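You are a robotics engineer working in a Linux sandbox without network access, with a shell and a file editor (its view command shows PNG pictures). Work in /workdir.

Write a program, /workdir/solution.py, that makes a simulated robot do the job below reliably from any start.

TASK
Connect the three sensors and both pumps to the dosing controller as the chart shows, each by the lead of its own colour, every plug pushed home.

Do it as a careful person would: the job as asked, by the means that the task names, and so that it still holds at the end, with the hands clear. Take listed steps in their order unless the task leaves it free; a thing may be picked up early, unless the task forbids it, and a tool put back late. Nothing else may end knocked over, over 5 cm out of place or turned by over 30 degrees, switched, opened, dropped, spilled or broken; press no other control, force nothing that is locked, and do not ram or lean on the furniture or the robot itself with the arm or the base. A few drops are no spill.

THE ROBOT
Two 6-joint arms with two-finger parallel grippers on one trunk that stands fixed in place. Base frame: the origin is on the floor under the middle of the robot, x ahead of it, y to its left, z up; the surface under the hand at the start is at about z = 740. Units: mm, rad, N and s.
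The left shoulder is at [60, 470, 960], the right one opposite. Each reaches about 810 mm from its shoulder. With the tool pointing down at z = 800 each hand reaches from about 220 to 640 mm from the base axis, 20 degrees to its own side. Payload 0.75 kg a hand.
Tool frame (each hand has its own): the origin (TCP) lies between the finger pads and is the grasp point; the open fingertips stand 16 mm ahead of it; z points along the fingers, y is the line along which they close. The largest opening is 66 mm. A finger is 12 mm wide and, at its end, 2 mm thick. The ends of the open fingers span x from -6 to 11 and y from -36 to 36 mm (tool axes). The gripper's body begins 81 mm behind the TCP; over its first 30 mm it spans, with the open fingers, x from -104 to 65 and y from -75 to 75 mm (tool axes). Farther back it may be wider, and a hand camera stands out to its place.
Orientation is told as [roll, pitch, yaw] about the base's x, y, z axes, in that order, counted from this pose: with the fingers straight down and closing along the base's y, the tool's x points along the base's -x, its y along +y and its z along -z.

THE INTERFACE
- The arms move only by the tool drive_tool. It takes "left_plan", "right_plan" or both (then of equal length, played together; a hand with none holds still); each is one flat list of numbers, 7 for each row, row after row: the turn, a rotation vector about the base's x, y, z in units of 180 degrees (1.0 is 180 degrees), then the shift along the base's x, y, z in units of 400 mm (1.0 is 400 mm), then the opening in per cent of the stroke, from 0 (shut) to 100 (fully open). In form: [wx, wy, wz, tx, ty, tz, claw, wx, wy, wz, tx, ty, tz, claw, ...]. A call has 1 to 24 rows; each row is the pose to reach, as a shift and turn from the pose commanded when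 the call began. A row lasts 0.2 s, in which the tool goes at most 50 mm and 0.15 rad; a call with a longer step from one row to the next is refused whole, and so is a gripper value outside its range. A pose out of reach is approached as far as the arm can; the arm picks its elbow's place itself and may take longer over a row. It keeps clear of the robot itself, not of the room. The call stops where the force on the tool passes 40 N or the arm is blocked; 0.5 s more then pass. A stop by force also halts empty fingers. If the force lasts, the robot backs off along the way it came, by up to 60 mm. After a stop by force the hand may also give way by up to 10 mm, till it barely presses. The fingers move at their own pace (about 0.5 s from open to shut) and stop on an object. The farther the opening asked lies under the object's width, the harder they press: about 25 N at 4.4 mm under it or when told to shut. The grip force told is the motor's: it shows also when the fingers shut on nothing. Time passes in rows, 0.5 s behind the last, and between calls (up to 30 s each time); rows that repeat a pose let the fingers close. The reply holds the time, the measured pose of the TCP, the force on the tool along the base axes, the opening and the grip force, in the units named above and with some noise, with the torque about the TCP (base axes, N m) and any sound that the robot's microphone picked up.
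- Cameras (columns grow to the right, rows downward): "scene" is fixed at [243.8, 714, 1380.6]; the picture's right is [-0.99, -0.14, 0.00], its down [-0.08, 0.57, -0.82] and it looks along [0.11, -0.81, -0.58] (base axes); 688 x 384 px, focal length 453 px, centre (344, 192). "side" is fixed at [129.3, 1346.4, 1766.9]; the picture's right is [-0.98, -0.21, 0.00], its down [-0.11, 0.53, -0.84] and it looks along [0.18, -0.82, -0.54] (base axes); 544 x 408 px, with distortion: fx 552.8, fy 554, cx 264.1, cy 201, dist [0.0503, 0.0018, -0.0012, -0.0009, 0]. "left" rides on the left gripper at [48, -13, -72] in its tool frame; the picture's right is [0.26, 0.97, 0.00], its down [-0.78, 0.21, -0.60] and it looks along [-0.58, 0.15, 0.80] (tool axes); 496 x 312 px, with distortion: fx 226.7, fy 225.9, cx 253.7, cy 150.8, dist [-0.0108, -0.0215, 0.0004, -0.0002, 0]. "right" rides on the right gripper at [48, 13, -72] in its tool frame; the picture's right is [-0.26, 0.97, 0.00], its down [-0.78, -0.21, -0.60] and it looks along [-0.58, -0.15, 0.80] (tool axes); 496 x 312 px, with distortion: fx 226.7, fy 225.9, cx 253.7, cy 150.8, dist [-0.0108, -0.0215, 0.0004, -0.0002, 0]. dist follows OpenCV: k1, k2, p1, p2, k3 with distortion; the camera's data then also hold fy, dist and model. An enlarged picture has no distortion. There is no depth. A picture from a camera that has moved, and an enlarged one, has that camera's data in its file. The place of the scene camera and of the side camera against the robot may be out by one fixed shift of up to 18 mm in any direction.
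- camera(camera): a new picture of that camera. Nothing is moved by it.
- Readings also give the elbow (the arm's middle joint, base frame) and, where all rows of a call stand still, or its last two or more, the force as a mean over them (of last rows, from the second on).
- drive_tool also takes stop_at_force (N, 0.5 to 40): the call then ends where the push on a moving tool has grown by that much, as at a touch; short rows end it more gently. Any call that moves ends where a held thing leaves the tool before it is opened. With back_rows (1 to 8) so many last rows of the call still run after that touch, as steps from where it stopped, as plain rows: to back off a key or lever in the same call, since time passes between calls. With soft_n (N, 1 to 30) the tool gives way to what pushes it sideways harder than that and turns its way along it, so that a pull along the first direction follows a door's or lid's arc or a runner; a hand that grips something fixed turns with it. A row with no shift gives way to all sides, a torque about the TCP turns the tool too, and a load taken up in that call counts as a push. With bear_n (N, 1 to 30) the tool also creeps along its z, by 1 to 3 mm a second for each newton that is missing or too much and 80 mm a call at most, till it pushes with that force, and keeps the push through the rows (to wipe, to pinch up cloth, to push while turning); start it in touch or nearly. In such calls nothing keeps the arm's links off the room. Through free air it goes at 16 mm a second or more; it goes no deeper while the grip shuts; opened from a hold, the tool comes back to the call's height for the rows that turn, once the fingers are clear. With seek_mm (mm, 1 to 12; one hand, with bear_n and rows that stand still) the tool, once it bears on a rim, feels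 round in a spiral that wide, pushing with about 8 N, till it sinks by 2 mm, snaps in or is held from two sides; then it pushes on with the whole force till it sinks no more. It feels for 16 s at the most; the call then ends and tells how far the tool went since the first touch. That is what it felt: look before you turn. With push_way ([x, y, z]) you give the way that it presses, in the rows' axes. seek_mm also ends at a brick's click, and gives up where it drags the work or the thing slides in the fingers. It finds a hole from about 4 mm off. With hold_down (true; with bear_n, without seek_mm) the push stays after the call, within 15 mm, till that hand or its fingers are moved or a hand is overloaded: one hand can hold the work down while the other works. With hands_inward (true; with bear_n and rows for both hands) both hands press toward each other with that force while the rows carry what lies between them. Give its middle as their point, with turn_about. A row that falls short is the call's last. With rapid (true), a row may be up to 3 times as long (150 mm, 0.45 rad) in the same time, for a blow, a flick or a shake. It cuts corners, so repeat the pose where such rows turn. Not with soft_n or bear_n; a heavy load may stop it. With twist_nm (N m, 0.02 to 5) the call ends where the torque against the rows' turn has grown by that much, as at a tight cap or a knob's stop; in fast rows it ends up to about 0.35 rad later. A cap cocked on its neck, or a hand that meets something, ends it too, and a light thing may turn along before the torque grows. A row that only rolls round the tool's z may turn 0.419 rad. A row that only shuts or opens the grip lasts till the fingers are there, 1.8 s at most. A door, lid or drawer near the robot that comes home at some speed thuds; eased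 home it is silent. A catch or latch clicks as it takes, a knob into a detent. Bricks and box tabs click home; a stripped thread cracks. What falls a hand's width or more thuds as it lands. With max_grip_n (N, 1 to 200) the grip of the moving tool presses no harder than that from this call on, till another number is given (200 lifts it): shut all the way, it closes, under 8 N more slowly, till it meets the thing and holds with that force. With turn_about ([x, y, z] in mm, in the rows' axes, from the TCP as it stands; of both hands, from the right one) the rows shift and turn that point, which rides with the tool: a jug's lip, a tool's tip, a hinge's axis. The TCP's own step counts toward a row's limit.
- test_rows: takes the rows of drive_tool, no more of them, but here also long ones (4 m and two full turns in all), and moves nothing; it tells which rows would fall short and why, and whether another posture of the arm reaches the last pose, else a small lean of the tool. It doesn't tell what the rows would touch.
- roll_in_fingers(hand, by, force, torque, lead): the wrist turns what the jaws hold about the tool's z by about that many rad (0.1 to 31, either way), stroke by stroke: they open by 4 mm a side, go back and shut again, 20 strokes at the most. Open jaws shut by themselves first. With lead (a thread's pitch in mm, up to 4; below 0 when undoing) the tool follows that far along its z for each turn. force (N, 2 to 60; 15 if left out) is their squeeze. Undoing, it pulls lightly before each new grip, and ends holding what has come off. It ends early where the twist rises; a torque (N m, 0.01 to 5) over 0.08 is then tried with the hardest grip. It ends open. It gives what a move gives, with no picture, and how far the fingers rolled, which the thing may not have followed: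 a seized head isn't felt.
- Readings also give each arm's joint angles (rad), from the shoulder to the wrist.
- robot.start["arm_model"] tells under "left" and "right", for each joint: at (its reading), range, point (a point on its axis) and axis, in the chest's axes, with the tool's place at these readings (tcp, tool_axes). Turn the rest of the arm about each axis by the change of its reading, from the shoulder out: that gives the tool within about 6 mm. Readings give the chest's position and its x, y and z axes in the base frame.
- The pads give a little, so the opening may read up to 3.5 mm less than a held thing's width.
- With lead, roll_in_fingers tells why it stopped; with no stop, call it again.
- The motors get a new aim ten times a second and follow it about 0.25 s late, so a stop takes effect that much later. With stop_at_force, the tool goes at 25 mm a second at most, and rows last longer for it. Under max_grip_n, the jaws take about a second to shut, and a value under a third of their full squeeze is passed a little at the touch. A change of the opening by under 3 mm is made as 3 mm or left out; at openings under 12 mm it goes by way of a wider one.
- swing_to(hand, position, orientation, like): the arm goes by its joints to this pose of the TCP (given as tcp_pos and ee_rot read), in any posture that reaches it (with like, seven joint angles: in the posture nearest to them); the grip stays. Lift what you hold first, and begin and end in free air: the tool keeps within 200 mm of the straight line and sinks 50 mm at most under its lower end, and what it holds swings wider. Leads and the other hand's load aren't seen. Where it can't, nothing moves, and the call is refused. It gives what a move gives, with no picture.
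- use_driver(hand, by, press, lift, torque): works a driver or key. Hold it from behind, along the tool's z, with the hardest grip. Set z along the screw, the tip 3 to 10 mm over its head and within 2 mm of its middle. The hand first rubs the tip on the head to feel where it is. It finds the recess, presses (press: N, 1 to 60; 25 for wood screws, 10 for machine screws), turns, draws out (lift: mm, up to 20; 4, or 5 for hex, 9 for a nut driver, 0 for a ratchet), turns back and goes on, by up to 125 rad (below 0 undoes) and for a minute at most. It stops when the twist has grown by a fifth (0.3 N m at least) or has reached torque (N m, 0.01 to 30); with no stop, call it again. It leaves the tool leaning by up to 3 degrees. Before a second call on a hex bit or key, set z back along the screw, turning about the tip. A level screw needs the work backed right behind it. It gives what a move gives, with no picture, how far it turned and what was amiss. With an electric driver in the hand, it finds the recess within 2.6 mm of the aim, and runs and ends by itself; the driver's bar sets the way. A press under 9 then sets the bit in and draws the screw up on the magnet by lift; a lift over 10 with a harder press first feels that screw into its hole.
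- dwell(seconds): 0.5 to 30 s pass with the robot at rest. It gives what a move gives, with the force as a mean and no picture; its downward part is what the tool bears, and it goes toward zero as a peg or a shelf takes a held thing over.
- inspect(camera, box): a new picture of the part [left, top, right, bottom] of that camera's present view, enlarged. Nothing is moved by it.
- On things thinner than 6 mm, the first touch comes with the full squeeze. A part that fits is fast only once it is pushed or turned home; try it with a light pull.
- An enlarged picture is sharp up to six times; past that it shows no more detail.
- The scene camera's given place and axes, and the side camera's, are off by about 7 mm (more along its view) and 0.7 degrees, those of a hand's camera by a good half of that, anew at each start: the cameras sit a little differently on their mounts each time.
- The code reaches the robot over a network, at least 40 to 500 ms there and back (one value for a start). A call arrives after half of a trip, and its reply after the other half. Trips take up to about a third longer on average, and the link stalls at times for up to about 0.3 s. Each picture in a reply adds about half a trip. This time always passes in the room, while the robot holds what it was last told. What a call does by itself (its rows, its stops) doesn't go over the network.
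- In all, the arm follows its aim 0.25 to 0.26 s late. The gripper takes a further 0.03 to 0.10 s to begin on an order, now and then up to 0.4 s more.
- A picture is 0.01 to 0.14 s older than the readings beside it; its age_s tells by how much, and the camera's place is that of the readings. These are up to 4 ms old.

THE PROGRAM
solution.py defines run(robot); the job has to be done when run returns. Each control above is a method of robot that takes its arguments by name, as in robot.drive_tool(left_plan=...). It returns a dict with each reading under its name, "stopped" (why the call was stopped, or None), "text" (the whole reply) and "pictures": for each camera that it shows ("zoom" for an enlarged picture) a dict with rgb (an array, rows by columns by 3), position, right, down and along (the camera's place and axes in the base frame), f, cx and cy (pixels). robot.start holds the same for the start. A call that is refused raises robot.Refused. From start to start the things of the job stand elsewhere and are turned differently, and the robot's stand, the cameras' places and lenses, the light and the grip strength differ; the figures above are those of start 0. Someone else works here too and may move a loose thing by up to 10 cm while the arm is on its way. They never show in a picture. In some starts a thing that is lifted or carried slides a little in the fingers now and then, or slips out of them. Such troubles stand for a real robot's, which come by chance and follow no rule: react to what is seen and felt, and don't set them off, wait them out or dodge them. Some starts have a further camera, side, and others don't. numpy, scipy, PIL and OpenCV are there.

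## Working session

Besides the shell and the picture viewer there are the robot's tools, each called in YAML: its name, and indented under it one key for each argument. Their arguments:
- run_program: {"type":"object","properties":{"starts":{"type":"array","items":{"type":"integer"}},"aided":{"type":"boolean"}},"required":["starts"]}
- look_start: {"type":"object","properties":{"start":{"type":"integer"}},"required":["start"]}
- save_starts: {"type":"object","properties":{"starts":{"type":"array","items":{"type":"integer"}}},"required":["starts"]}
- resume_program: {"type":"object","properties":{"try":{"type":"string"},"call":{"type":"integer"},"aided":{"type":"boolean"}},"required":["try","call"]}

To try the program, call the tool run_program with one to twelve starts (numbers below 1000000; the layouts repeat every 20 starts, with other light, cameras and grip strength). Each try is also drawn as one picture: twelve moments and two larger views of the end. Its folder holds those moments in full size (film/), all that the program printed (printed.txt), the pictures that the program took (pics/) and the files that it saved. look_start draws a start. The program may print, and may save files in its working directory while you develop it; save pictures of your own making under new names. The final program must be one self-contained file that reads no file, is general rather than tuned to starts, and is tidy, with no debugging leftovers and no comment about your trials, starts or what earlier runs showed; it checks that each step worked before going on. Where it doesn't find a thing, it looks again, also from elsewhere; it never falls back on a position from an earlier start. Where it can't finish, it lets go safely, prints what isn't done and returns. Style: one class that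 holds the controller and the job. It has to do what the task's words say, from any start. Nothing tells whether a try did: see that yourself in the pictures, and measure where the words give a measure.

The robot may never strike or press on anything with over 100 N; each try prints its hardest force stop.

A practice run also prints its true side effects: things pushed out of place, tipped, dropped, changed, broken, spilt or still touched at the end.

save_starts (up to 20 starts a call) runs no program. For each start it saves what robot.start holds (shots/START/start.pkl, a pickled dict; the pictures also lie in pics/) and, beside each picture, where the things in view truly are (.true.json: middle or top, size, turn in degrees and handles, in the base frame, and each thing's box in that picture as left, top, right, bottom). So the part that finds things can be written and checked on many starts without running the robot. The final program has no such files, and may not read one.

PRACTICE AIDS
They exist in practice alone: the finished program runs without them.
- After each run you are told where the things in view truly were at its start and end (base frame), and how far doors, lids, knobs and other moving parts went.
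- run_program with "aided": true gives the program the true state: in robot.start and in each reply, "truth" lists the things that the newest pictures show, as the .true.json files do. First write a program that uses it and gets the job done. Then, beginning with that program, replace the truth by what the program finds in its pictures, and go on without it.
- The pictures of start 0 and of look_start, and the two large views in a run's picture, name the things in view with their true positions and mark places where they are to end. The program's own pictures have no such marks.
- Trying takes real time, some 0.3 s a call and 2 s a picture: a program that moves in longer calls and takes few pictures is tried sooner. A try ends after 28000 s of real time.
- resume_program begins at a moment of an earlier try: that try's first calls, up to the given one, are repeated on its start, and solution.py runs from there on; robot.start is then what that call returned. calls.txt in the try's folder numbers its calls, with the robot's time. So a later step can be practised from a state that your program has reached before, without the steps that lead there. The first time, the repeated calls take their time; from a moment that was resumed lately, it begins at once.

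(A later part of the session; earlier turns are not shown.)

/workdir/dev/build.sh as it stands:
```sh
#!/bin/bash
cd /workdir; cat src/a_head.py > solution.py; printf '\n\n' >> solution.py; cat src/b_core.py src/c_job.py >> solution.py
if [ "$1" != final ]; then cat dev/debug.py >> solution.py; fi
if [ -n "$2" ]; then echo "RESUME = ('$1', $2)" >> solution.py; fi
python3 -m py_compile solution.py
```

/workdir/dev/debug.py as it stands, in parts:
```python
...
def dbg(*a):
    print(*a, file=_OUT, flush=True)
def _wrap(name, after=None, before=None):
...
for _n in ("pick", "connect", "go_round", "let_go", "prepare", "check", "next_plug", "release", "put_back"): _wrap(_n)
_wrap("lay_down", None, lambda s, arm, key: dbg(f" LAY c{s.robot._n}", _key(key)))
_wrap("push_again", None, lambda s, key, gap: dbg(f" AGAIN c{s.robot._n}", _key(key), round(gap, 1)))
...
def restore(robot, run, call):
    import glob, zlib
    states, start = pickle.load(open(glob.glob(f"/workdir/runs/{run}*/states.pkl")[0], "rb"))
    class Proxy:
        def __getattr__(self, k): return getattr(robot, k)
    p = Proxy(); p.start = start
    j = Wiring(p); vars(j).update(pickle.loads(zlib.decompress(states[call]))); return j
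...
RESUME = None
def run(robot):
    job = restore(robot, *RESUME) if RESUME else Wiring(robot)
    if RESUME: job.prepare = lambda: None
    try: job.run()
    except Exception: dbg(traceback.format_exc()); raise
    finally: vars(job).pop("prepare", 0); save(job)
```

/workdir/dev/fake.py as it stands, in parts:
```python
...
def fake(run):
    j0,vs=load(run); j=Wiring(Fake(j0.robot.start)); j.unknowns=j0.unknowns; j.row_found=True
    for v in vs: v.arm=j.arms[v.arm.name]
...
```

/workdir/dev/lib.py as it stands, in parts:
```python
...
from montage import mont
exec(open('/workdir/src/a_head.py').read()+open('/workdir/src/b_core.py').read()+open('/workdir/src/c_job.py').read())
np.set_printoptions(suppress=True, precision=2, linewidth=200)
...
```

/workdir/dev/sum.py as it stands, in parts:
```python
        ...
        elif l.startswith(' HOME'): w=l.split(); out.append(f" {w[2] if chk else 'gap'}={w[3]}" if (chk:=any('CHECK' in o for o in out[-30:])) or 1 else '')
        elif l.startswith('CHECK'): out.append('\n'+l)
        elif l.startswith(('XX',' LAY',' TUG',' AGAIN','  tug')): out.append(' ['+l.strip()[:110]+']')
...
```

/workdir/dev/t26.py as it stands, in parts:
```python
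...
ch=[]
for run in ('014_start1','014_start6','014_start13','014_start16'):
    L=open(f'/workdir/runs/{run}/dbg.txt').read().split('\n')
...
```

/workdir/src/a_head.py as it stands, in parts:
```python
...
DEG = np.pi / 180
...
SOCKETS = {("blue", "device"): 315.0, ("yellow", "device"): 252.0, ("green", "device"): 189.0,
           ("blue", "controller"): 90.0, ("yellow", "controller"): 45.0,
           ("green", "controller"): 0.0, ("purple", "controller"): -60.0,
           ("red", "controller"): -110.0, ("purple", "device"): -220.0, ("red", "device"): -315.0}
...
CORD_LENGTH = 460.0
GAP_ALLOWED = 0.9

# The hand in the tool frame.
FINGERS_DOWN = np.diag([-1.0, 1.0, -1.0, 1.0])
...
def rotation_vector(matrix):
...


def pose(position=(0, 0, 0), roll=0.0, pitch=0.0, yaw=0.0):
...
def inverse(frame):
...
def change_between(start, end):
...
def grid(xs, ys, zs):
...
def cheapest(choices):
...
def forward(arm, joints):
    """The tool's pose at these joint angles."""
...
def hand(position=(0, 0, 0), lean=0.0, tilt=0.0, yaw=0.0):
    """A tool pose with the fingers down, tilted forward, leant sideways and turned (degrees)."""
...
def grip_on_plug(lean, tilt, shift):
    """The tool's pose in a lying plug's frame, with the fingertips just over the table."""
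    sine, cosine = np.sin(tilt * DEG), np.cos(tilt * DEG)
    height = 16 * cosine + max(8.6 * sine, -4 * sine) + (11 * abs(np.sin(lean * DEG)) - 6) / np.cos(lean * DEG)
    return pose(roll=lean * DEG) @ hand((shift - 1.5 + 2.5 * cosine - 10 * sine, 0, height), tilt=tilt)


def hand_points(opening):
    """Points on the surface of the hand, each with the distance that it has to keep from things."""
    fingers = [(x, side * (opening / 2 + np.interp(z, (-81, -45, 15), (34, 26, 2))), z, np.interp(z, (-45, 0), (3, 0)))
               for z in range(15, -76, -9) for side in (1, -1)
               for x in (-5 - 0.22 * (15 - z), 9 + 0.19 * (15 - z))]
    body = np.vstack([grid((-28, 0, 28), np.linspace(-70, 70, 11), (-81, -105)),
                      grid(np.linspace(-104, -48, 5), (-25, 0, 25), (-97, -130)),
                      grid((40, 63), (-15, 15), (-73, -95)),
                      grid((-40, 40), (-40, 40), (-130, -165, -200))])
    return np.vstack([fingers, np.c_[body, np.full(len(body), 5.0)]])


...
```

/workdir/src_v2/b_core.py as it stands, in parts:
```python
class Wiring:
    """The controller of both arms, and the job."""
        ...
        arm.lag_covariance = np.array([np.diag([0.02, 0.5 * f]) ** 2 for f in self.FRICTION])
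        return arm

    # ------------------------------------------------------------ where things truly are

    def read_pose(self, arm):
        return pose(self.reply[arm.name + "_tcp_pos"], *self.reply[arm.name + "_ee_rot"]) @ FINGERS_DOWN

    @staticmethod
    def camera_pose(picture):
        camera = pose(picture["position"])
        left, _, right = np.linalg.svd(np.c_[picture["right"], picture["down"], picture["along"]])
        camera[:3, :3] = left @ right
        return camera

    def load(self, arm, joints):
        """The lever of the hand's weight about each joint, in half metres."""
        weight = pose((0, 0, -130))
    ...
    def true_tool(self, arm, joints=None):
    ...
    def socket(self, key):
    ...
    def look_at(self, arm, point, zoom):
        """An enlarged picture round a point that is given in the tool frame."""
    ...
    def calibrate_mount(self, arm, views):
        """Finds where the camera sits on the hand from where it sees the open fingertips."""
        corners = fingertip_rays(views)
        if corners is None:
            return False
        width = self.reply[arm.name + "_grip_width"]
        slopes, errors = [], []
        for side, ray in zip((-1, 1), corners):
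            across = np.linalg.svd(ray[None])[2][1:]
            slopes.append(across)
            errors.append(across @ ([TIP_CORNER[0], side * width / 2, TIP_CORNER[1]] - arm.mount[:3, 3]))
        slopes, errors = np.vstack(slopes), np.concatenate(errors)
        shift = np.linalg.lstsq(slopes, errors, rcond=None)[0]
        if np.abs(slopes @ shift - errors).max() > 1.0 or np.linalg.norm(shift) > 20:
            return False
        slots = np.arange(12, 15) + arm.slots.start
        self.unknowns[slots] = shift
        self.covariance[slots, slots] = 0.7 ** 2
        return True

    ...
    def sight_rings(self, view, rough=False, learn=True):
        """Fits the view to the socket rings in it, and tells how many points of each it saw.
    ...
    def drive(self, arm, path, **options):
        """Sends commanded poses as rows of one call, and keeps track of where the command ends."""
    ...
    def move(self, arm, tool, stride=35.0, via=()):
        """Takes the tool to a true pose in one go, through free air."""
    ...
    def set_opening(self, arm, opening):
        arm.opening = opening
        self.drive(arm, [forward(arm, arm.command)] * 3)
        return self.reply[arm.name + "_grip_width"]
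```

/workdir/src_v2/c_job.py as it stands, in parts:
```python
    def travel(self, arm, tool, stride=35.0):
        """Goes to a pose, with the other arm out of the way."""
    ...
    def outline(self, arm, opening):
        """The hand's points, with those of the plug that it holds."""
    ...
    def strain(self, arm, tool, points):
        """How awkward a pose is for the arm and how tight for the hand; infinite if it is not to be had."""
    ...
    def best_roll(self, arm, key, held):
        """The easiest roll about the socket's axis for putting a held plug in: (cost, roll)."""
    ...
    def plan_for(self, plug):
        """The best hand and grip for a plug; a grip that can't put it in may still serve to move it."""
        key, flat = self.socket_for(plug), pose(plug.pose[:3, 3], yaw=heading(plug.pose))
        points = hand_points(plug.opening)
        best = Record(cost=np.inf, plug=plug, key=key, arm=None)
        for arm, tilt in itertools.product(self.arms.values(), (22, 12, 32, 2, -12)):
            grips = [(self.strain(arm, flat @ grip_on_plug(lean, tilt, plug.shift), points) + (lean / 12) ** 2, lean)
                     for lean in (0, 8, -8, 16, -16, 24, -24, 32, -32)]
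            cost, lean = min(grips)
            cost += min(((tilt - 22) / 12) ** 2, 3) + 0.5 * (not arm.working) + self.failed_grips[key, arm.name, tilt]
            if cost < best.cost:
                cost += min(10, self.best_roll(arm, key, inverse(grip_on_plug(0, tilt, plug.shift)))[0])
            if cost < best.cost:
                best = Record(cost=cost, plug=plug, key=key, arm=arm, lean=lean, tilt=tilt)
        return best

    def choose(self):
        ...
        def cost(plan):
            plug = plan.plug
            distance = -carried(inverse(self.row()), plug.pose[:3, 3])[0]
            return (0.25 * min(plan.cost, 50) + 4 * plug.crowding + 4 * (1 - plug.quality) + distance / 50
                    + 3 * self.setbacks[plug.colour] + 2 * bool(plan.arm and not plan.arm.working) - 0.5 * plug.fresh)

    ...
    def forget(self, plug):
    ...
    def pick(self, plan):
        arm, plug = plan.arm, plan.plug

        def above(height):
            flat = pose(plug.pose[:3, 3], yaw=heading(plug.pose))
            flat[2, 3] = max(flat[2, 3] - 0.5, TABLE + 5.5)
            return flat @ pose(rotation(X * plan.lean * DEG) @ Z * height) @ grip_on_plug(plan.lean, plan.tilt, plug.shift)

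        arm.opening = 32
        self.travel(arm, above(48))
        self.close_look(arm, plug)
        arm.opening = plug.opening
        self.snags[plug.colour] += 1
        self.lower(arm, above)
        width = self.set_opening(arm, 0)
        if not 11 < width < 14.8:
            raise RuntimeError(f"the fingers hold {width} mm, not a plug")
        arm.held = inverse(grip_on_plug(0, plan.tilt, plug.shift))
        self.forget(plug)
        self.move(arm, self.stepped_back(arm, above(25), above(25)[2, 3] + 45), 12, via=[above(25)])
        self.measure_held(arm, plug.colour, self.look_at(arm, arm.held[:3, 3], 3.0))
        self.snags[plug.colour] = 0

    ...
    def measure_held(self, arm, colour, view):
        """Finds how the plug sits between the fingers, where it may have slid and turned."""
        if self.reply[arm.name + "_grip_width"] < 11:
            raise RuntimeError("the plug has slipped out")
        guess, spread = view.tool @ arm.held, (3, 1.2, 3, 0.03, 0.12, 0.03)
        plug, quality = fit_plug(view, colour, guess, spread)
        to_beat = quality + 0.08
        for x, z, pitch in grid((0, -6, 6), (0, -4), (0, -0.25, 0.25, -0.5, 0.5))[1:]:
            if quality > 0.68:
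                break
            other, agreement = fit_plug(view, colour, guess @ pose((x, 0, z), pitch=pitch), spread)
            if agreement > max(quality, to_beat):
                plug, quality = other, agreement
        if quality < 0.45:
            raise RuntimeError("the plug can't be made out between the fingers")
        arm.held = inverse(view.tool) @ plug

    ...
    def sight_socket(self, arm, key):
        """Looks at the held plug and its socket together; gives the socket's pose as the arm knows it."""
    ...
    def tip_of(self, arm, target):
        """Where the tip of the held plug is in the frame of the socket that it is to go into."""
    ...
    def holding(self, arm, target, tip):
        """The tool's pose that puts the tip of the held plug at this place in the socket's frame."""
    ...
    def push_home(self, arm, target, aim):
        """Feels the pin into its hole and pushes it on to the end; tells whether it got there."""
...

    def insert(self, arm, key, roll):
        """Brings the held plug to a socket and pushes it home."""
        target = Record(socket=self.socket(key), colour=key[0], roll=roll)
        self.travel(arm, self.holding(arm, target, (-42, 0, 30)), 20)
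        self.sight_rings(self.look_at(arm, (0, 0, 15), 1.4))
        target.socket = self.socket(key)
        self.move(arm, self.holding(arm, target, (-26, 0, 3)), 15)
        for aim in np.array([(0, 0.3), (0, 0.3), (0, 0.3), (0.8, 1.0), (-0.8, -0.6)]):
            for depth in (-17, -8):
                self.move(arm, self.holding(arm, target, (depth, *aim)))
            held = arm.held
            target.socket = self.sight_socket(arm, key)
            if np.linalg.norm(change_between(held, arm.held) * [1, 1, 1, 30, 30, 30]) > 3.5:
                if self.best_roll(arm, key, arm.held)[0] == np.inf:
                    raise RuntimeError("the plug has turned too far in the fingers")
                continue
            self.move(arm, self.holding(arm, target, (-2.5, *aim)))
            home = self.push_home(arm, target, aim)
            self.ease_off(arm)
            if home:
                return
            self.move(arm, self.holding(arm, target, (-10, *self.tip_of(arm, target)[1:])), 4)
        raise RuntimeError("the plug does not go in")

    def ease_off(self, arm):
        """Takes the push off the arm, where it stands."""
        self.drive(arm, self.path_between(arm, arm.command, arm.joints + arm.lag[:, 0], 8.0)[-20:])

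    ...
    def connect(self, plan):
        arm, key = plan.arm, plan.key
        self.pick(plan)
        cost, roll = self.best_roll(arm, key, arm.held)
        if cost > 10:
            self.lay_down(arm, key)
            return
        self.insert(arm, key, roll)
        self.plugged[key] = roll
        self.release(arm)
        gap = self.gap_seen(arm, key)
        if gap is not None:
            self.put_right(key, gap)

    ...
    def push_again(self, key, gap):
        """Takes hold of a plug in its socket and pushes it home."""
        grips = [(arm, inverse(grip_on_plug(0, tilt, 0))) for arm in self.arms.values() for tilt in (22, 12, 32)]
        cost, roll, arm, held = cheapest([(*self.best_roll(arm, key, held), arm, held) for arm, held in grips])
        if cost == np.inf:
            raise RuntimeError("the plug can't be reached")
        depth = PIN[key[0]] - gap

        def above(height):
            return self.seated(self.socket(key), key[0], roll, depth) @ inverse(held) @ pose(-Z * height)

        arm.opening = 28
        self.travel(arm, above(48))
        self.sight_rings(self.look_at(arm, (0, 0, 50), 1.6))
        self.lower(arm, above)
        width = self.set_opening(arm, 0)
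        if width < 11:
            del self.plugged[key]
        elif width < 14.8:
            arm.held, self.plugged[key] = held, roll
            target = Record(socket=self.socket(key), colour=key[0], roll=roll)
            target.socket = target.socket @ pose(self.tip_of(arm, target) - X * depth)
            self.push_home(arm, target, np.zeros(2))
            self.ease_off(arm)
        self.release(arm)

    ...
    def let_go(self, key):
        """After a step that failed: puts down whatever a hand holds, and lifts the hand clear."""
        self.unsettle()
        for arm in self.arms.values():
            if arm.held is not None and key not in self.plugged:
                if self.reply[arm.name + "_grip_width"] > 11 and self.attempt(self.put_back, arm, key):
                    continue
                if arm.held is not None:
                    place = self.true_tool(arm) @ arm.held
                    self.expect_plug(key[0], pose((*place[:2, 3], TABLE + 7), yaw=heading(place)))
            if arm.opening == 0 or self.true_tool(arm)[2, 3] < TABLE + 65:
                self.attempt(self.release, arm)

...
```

```bash
cd /workdir && python3 - <<'E'
p='/workdir/src/a_head.py'; s=open(p).read()
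s=s.replace("hand((shift - 1.5 + 2.5 * cosine","hand((shift - 2.5 + 2.5 * cosine")
s=s.replace('''def hand_points(opening):''','''def askew(width):
    """By how much a plug's body is rolled out of square with fingers that are this far apart."""
    return np.interp(width, (13.2, 15.2, 15.9), (0, 24, 45)) * DEG


def squeezed(plug, width):
    """How a plug sits, in the tool frame, once the fingers have closed on it to this width."""
    axis = plug[:3, 0] * [1, 0, 1] / np.hypot(plug[0, 0], plug[2, 0])
    held = pose(plug[:3, 3] * [1, 0, 1])
    held[:3, :3] = np.c_[axis, Y, np.cross(axis, Y)]
    return held @ pose(roll=-np.copysign(askew(width), plug[1, 2]))


def hand_points(opening):''')
s=s.replace("GAP_ALLOWED = 0.9\n","GAP_ALLOWED = 0.9\nNARROWEST_GRIP, WIDEST_GRIP = 11.0, 16.3\n")
open(p,'w').write(s)

p='/workdir/src/b_core.py'; s=open(p).read()
s=s.replace('''        self.drive(arm, [forward(arm, arm.command)] * 3)
        return self.reply[arm.name + "_grip_width"]
''','''        self.drive(arm, [forward(arm, arm.command)] * 3)
        return self.width(arm)
''')
s=s.replace('''    @staticmethod
    def camera_pose(''','''    def width(self, arm):
        return self.reply[arm.name + "_grip_width"]

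    @staticmethod
    def camera_pose(''')
s=s.replace('''        width = self.reply[arm.name + "_grip_width"]
        slopes''','''        width = self.width(arm)
        slopes''')
open(p,'w').write(s)

p='/workdir/src/c_job.py'; s=open(p).read()
s=s.replace('self.reply[arm.name + "_grip_width"] < 11','self.width(arm) < NARROWEST_GRIP').replace('self.reply[arm.name + "_grip_width"] > 11','self.width(arm) > NARROWEST_GRIP')
s=s.replace('''        points = hand_points(plug.opening)
        best =''','''        roll, pitch, _ = rotation_vector(flat[:3, :3].T @ plug.pose[:3, :3]) / DEG
        points = hand_points(plug.opening)
        best =''')
s=s.replace('''            grips = [(self.strain(arm, flat @ grip_on_plug(lean, tilt, plug.shift), points) + (lean / 12) ** 2, lean)
                     for lean in (0, 8, -8, 16, -16, 24, -24, 32, -32)]
            cost, lean = min(grips)
            cost += min(((tilt - 22) / 12) ** 2, 3) + 0.5 * (not arm.working) + self.failed_grips[key, arm.name, tilt]
            if cost < best.cost:
                cost += min(10, self.best_roll(arm, key, inverse(grip_on_plug(0, tilt, plug.shift)))[0])
''','''            cost, lean = min((self.strain(arm, flat @ grip_on_plug(lean, tilt, plug.shift), points)
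                              + ((lean - roll / 2) / 12) ** 2, lean) for lean in (0, 8, -8, 16, -16, 24, -24, 32, -32))
            cost += min(((tilt + pitch - 22) / 12) ** 2, 3) + 0.5 * (not arm.working)
            cost += self.failed_grips[key, arm.name, tilt]
            if cost < best.cost:
                cost += min(10, self.best_roll(arm, key, inverse(grip_on_plug(0, tilt + pitch, plug.shift + 3)))[0])
''')
s=s.replace('''            return (0.25 * min(plan.cost, 50) + 4 * plug.crowding + 4 * (1 - plug.quality) + distance / 50
''','''            return (0.15 * min(plan.cost, 50) + 3 * plug.crowding + 4 * (1 - plug.quality) + distance / 30
''')
s=s.replace('''        if not 11 < width < 14.8:
            raise RuntimeError(f"the fingers hold {width} mm, not a plug")
        arm.held = inverse(grip_on_plug(0, plan.tilt, plug.shift))
        self.forget(plug)
''','''        if not NARROWEST_GRIP < width < WIDEST_GRIP:
            raise RuntimeError(f"the fingers hold {width} mm, not a plug")
        arm.held = squeezed(inverse(self.true_tool(arm)) @ plug.pose, width)
        self.forget(plug)
''')
s=s.replace('''        guess, spread = view.tool @ arm.held, (3, 1.2, 3, 0.03, 0.12, 0.03)
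''','''        guess = view.tool @ squeezed(arm.held, self.width(arm))
        spread = (3, 1.2, 3, 0.03 + askew(self.width(arm)) / 3, 0.12, 0.03)
''')
old=s[s.index("    def insert(self"):s.index("    def ease_off(")]
new='''    def line_up(self, arm, key, target, aim):
        """Brings the pin to just before its hole, looking again while the plug shifts in the fingers."""
        for _ in range(4):
            for depth in (-17, -8):
                self.move(arm, self.holding(arm, target, (depth, *aim)))
            held = arm.held
            target.socket = self.sight_socket(arm, key)
            if np.linalg.norm(change_between(held, arm.held) * [1, 1, 1, 30, 30, 30]) < 3.5:
                break
            cost, target.roll = self.best_roll(arm, key, arm.held)
            if cost == np.inf:
                raise RuntimeError("the plug has turned too far in the fingers")
        self.move(arm, self.holding(arm, target, (-2.5, *aim)))

    def shed_cord(self, arm, target):
        """Draws the plug back and points its pin down, so that a cord that lies across the pin slides off."""
        points, choices = self.outline(arm, 0), []
        for back, height, pitch in grid((80, 110, 140), (50, 80), (60, 45, 30)):
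            tool = target.socket @ pose((-back, 0, height), pitch=pitch * DEG) @ inverse(arm.held)
            choices.append((self.strain(arm, tool, points) + (back - height) / 60 - pitch / 8, tool))
        cost, tool = cheapest(choices)
        self.move(arm, self.holding(arm, target, (-45, 0, 20)), 15)
        if cost < np.inf:
            self.travel(arm, tool, 20)

    def insert(self, arm, key, roll):
        """Brings the held plug to a socket and pushes it home."""
        target = Record(socket=self.socket(key), colour=key[0], roll=roll)
        for aims in ([(0, 0.3)], [(0, 0.3), (0.8, 1.0)], [(0, 0.3), (-0.8, -0.6)]):
            self.travel(arm, self.holding(arm, target, (-42, 0, 30)), 20)
            self.sight_rings(self.look_at(arm, (0, 0, 15), 1.4))
            target.socket = self.socket(key)
            self.move(arm, self.holding(arm, target, (-26, 0, 3)), 15)
            for aim in np.array(aims):
                self.line_up(arm, key, target, aim)
                home = self.push_home(arm, target, aim)
                self.ease_off(arm)
                if home:
                    self.plugged[key] = target.roll
                    return
                self.move(arm, self.holding(arm, target, (-10, *self.tip_of(arm, target)[1:])), 4)
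            self.shed_cord(arm, target)
        raise RuntimeError("the plug does not go in")

'''
s=s.replace(old,new)
s=s.replace('''        self.insert(arm, key, roll)
        self.plugged[key] = roll
''','''        self.insert(arm, key, roll)
''')
s=s.replace('''        if width < 11:
            del self.plugged[key]
        elif width < 14.8:
''','''        if width < NARROWEST_GRIP:
            del self.plugged[key]
        elif width < WIDEST_GRIP:
''')
open(p,'w').write(s)
p='/workdir/dev/debug.py'; s=open(p).read()
s=s.replace('''_wrap("lay_down",''','''_wrap("shed_cord", None, lambda s, *a: dbg(f" SHED c{s.robot._n}"))
_wrap("lay_down",''')
open(p,'w').write(s)
p='/workdir/dev/sum.py'; s=open(p).read()
s=s.replace("' LAY',","' LAY',' SHED',")
s=s.replace("        elif l.startswith('CHECK')","        elif l.startswith('  jaws 0') and float(l.split()[3])>13.5: out.append(' w'+l.split()[3])\n        elif l.startswith('CHECK')")
open(p,'w').write(s)
E
cat dev/t5.py | head -40; cat dev/fake.py
```

```text
exec(open('/workdir/dev/fake.py').read())
j,vs=fake('010_start11')
t=time.time()
for x in (185,195,200,205,215,230,247,300,440,455,465):
    out=[]
    for y,h in ((-118,-90),(130,-110),(130,-70),(0,90)):
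        p=Record(colour='blue',pose=pose((x,y,746.5),yaw=h*DEG),quality=1,fresh=True,crowding=0,shift=0,opening=28)
        b=j.plan_for(p); out.append(b.arm and (b.arm.name[0],b.lean,b.tilt,round(float(b.cost),1)))
    print(x,out)
print(time.time()-t)
v=[v for v in vs if v.kind=='overlook'][0]; j.note_plugs(v)
j.overlook=lambda *a:None
p=[p for p in j.loose if p.colour=='blue'][0]; print(p.pose[:3,3]); j.plugged={('blue','device'):0}
old=j.tug_goal
def tg(arm,plug,tool,length):
    g=old(arm,plug,tool,length); print(arm.name,tool[:3,3],g[:3,3],length); return g
j.tug_goal=tg
t=time.time(); j.tug(p); print(time.time()-t, j.robot._n)
j.plugged={k:0 for k in SOCKETS}
t=time.time(); print(j.check_all(), time.time()-t, j.robot._n)
exec(open('/workdir/dev/lib.py').read())
import time
class Fake:
    class Refused(Exception): pass
    def __init__(s,start):
        s.start=start; s._n=0; s.r={k:v for k,v in start.items() if k!='pictures'}; s.r['text']=''; s.r['stopped']=None
        s.P={n:pose(start[n+'_tcp_pos'],*start[n+'_ee_rot'])@FINGERS_DOWN for n in SIDE}
        s.M={n:inverse(s.P[n])@Wiring.camera_pose(start['pictures'][n]) for n in SIDE}
    def drive_tool(s,**k):
        s._n+=1
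        for n in SIDE:
            if n+'_plan' in k:
                rows=np.array(k[n+'_plan']).reshape(-1,7); assert len(rows)<=24
                row=rows[-1]; s.P[n]=nudged(s.P[n],np.r_[row[3:6]*400,row[:3]*np.pi]); R=(s.P[n]@FINGERS_DOWN)[:3,:3]
                s.r[n+'_tcp_pos']=list(s.P[n][:3,3]); s.r[n+'_ee_rot']=[np.arctan2(R[2,1],R[2,2]),-np.arcsin(R[2,0]),np.arctan2(R[1,0],R[0,0])]
                s.r[n+'_grip_width']=max(12.9,row[6]*.66)
        return dict(s.r)
    def inspect(s,camera,box):
        s._n+=1; C=s.P[camera]@s.M[camera]; p=s.start['pictures'][camera]; z=496/(box[2]-box[0])
        return dict(pictures=dict(zoom=dict(rgb=np.full((312,496,3),128,np.uint8),position=C[:3,3],right=C[:3,0],down=C[:3,1],along=C[:3,2],f=p['f']*z,cx=(p['cx']-box[0])*z,cy=(p['cy']-box[1])*z)))
def fake(run):
    j0,vs=load(run); j=Wiring(Fake(j0.robot.start)); j.unknowns=j0.unknowns; j.row_found=True
    for v in vs: v.arm=j.arms[v.arm.name]
    return j,vs
```

```bash
cd /workdir && cat > dev/t27.py <<'E'
exec(open('/workdir/dev/fake.py').read())
j,vs=fake('014_start1')
for lean in (0,24,-24):
    h=squeezed(inverse(grip_on_plug(lean,22,0)),15.2 if lean else 13); print(lean,change_between(h,inverse(grip_on_plug(lean,22,0))))
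for key in SOCKETS:
  for arm in j.arms.values():
    arm.held=inverse(grip_on_plug(0,22,0)); c,roll=j.best_roll(arm,key,arm.held)
    if c>10: arm.held=None; continue
    target=Record(socket=j.socket(key),colour=key[0],roll=roll)
    j.travel(arm,j.holding(arm,target,(-42,0,30))); j.move(arm,j.holding(arm,target,(-10,0,0)))
    j.shed_cord(arm,target); p=inverse(target.socket)@j.true_tool(arm)@arm.held
    print(key,arm.name,round(c,1),roll,p[:3,3],p[:3,0]); j.travel(arm,j.holding(arm,target,(-42,0,30))); arm.held=None
E
python3 dev/t27.py; python3 dev/t5.py | head -12
python3 - <<'E'
p='/workdir/dev/debug.py'; s=open(p).read()
s=s.replace('''    job = restore(robot, *RESUME) if RESUME else Wiring(robot)
    if RESUME:''','''    resumed = RESUME and robot.start["t"] > 1
    job = restore(robot, *RESUME) if resumed else Wiring(robot)
    if resumed:''')
open(p,'w').write(s)
E
grep -n "INSERT c636" -B3 -A2 runs/014_start1/dbg.txt | cut -c1-120; sed -n 633,640p runs/014_start1/calls.txt | cut -c1-100; python3 -c "
import pickle; print(sorted(pickle.load(open('/workdir/runs/014_start1/states.pkl','rb'))[0]))"
```

```text
0 [ 0.  0.  0.  0. -0.  0.]
24 [ 0.  0.  0.  0. -0.  0.]
-24 [ 0. -0.  0. -0. -0. -0.]
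('blue', 'device') left 0.3 0 [-141.41    0.49   80.58] [ 0.49 -0.   -0.87]
('yellow', 'device') left 0.2 0 [-139.93    0.28   79.26] [ 0.5  -0.   -0.87]
('green', 'device') left 0.2 0 [-139.87    0.35   79.19] [ 0.5  -0.   -0.87]
('blue', 'controller') left 0.2 0 [-139.85    0.39   79.08] [ 0.7  -0.   -0.71]
('yellow', 'controller') left 0.2 0 [-139.79    0.51   78.83] [ 0.7  -0.   -0.71]
('green', 'controller') left 0.5 -10 [-139.77    0.48   78.63] [ 0.86 -0.   -0.5 ]
('purple', 'controller') left 1.6 -20 [-69.35  -0.33  22.23] [1. 0. 0.]
('red', 'controller') left 3.4 -30 [-69.51  -0.6   22.41] [1. 0. 0.]
('red', 'controller') right 4.1 30 [-69.7   -1.    27.91] [1.   0.   0.01]
('purple', 'device') right 0.8 10 [-140.38    0.37   78.4 ] [ 0.86  0.   -0.5 ]
('red', 'device') right 0.2 0 [-139.98   -0.08   78.73] [ 0.7   0.   -0.71]
185 [None, None, None, None]
195 [('l', -32, 32, 9.6), ('l', -16, 32, 5.4), ('l', -32, 12, 11.1), ('l', 32, 12, 13.8)]
200 [('l', -24, 22, 6.6), ('l', -16, 22, 3.4), ('l', -32, 22, 9.2), ('l', 24, 12, 8.8)]
205 [('l', -24, 22, 6.0), ('l', -16, 22, 2.6), ('l', -24, 12, 7.8), ('l', 16, 12, 7.2)]
215 [('l', -16, 22, 3.4), ('l', -8, 22, 2.5), ('l', -24, 22, 5.1), ('l', 16, 12, 5.5)]
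230 [('l', -8, 22, 2.6), ('l', -8, 22, 1.2), ('l', -16, 22, 2.9), ('l', 8, 12, 3.9)]
247 [('l', -8, 22, 2.2), ('l', 0, 22, 0.8), ('l', -16, 22, 2.7), ('l', 8, 12, 4.3)]
300 [('l', 0, 32, 1.9), ('l', 0, 22, 0.8), ('l', -8, 22, 1.7), ('l', -8, 12, 4.2)]
440 [('l', 32, 32, 10.7), ('l', 24, -12, 17.0), ('l', 24, 22, 6.6), ('r', -24, 12, 15.0)]
455 [('r', 32, -12, 21.5), ('l', 32, -12, 20.2), ('l', 32, 22, 8.7), ('r', -32, 12, 17.9)]
465 [None, None, ('l', 32, 22, 10.7), None]
1.96517014503479
743-  jaws 0 -> 13.2 26.6
744-    move left c635 t854.1 to [469.2 421.6 830.2] err [-6.4  0.9 -4.2] [0.3 1.3 0.1] F [11.5, -2.9, -8.0] via
745-  held v119 q0.70 n18 change [-5.5  0.4 -2.4] [-0.6  2.   0.4]
746: INSERT c636 bld roll 10
747-    move left c637 t856.0 to [510.8 426.9 829.7] err [-0.   1.9 -2.5] [0.6 0.1 0.4] F [-7.9, 0.9, 4.5] 
748-  rings v120 {'yed': 6} local [-0.1 -0.1 -0.1] [-0.  0. -0.] row [581.6 115.7   0.5] 0.53
633 851.5 s drive_tool
634 854.1 s drive_tool
635 854.1 s inspect
636 856.0 s drive_tool
637 856.0 s inspect
638 857.2 s drive_tool
639 858.2 s drive_tool
640 859.1 s drive_tool
[31, 43, 56, 76, 88, 100, 119, 130, 150, 162, 182, 193, 212, 225, 244, 249, 266, 298, 311, 331, 346, 360, 378, 382, 388, 392, 403, 487, 509, 523, 540, 552, 556, 568, 620, 624, 636, 722, 738, 755]
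```

```bash
cd /workdir && sed -i 's/grid((80, 110, 140), (50, 80), (60, 45, 30))/grid((80, 120, 160, 200), (50, 80), (60, 45, 30))/' src/c_job.py && python3 dev/t27.py | tail -11 && dev/build.sh 014_start1 636
```

```text
('blue', 'device') left 0.3 0 [-121.46    0.55   80.53] [ 0.49 -0.   -0.87]
('yellow', 'device') left 0.2 0 [-119.97    0.34   79.21] [ 0.5  -0.   -0.87]
('green', 'device') left 0.2 0 [-159.84    0.3    79.25] [ 0.5  -0.   -0.87]
('blue', 'controller') left 0.2 0 [-199.75    0.32   79.3 ] [ 0.5  -0.   -0.87]
('yellow', 'controller') left 0.2 0 [-199.69    0.44   79.05] [ 0.5  -0.   -0.87]
('green', 'controller') left 0.5 -10 [-200.43   -0.25   78.86] [ 0.7  -0.   -0.71]
('purple', 'controller') left 1.6 -20 [-200.53   -0.3    78.63] [ 0.86 -0.   -0.5 ]
('red', 'controller') left 3.4 -30 [-200.26    0.25   48.4 ] [ 0.87  0.   -0.5 ]
('red', 'controller') right 4.1 30 [-69.7   -1.    27.91] [1.   0.   0.01]
('purple', 'device') right 0.8 10 [-200.48    0.5    78.65] [ 0.7   0.   -0.71]
('red', 'device') right 0.2 0 [-199.89   -0.01   78.98] [ 0.5   0.   -0.87]
```

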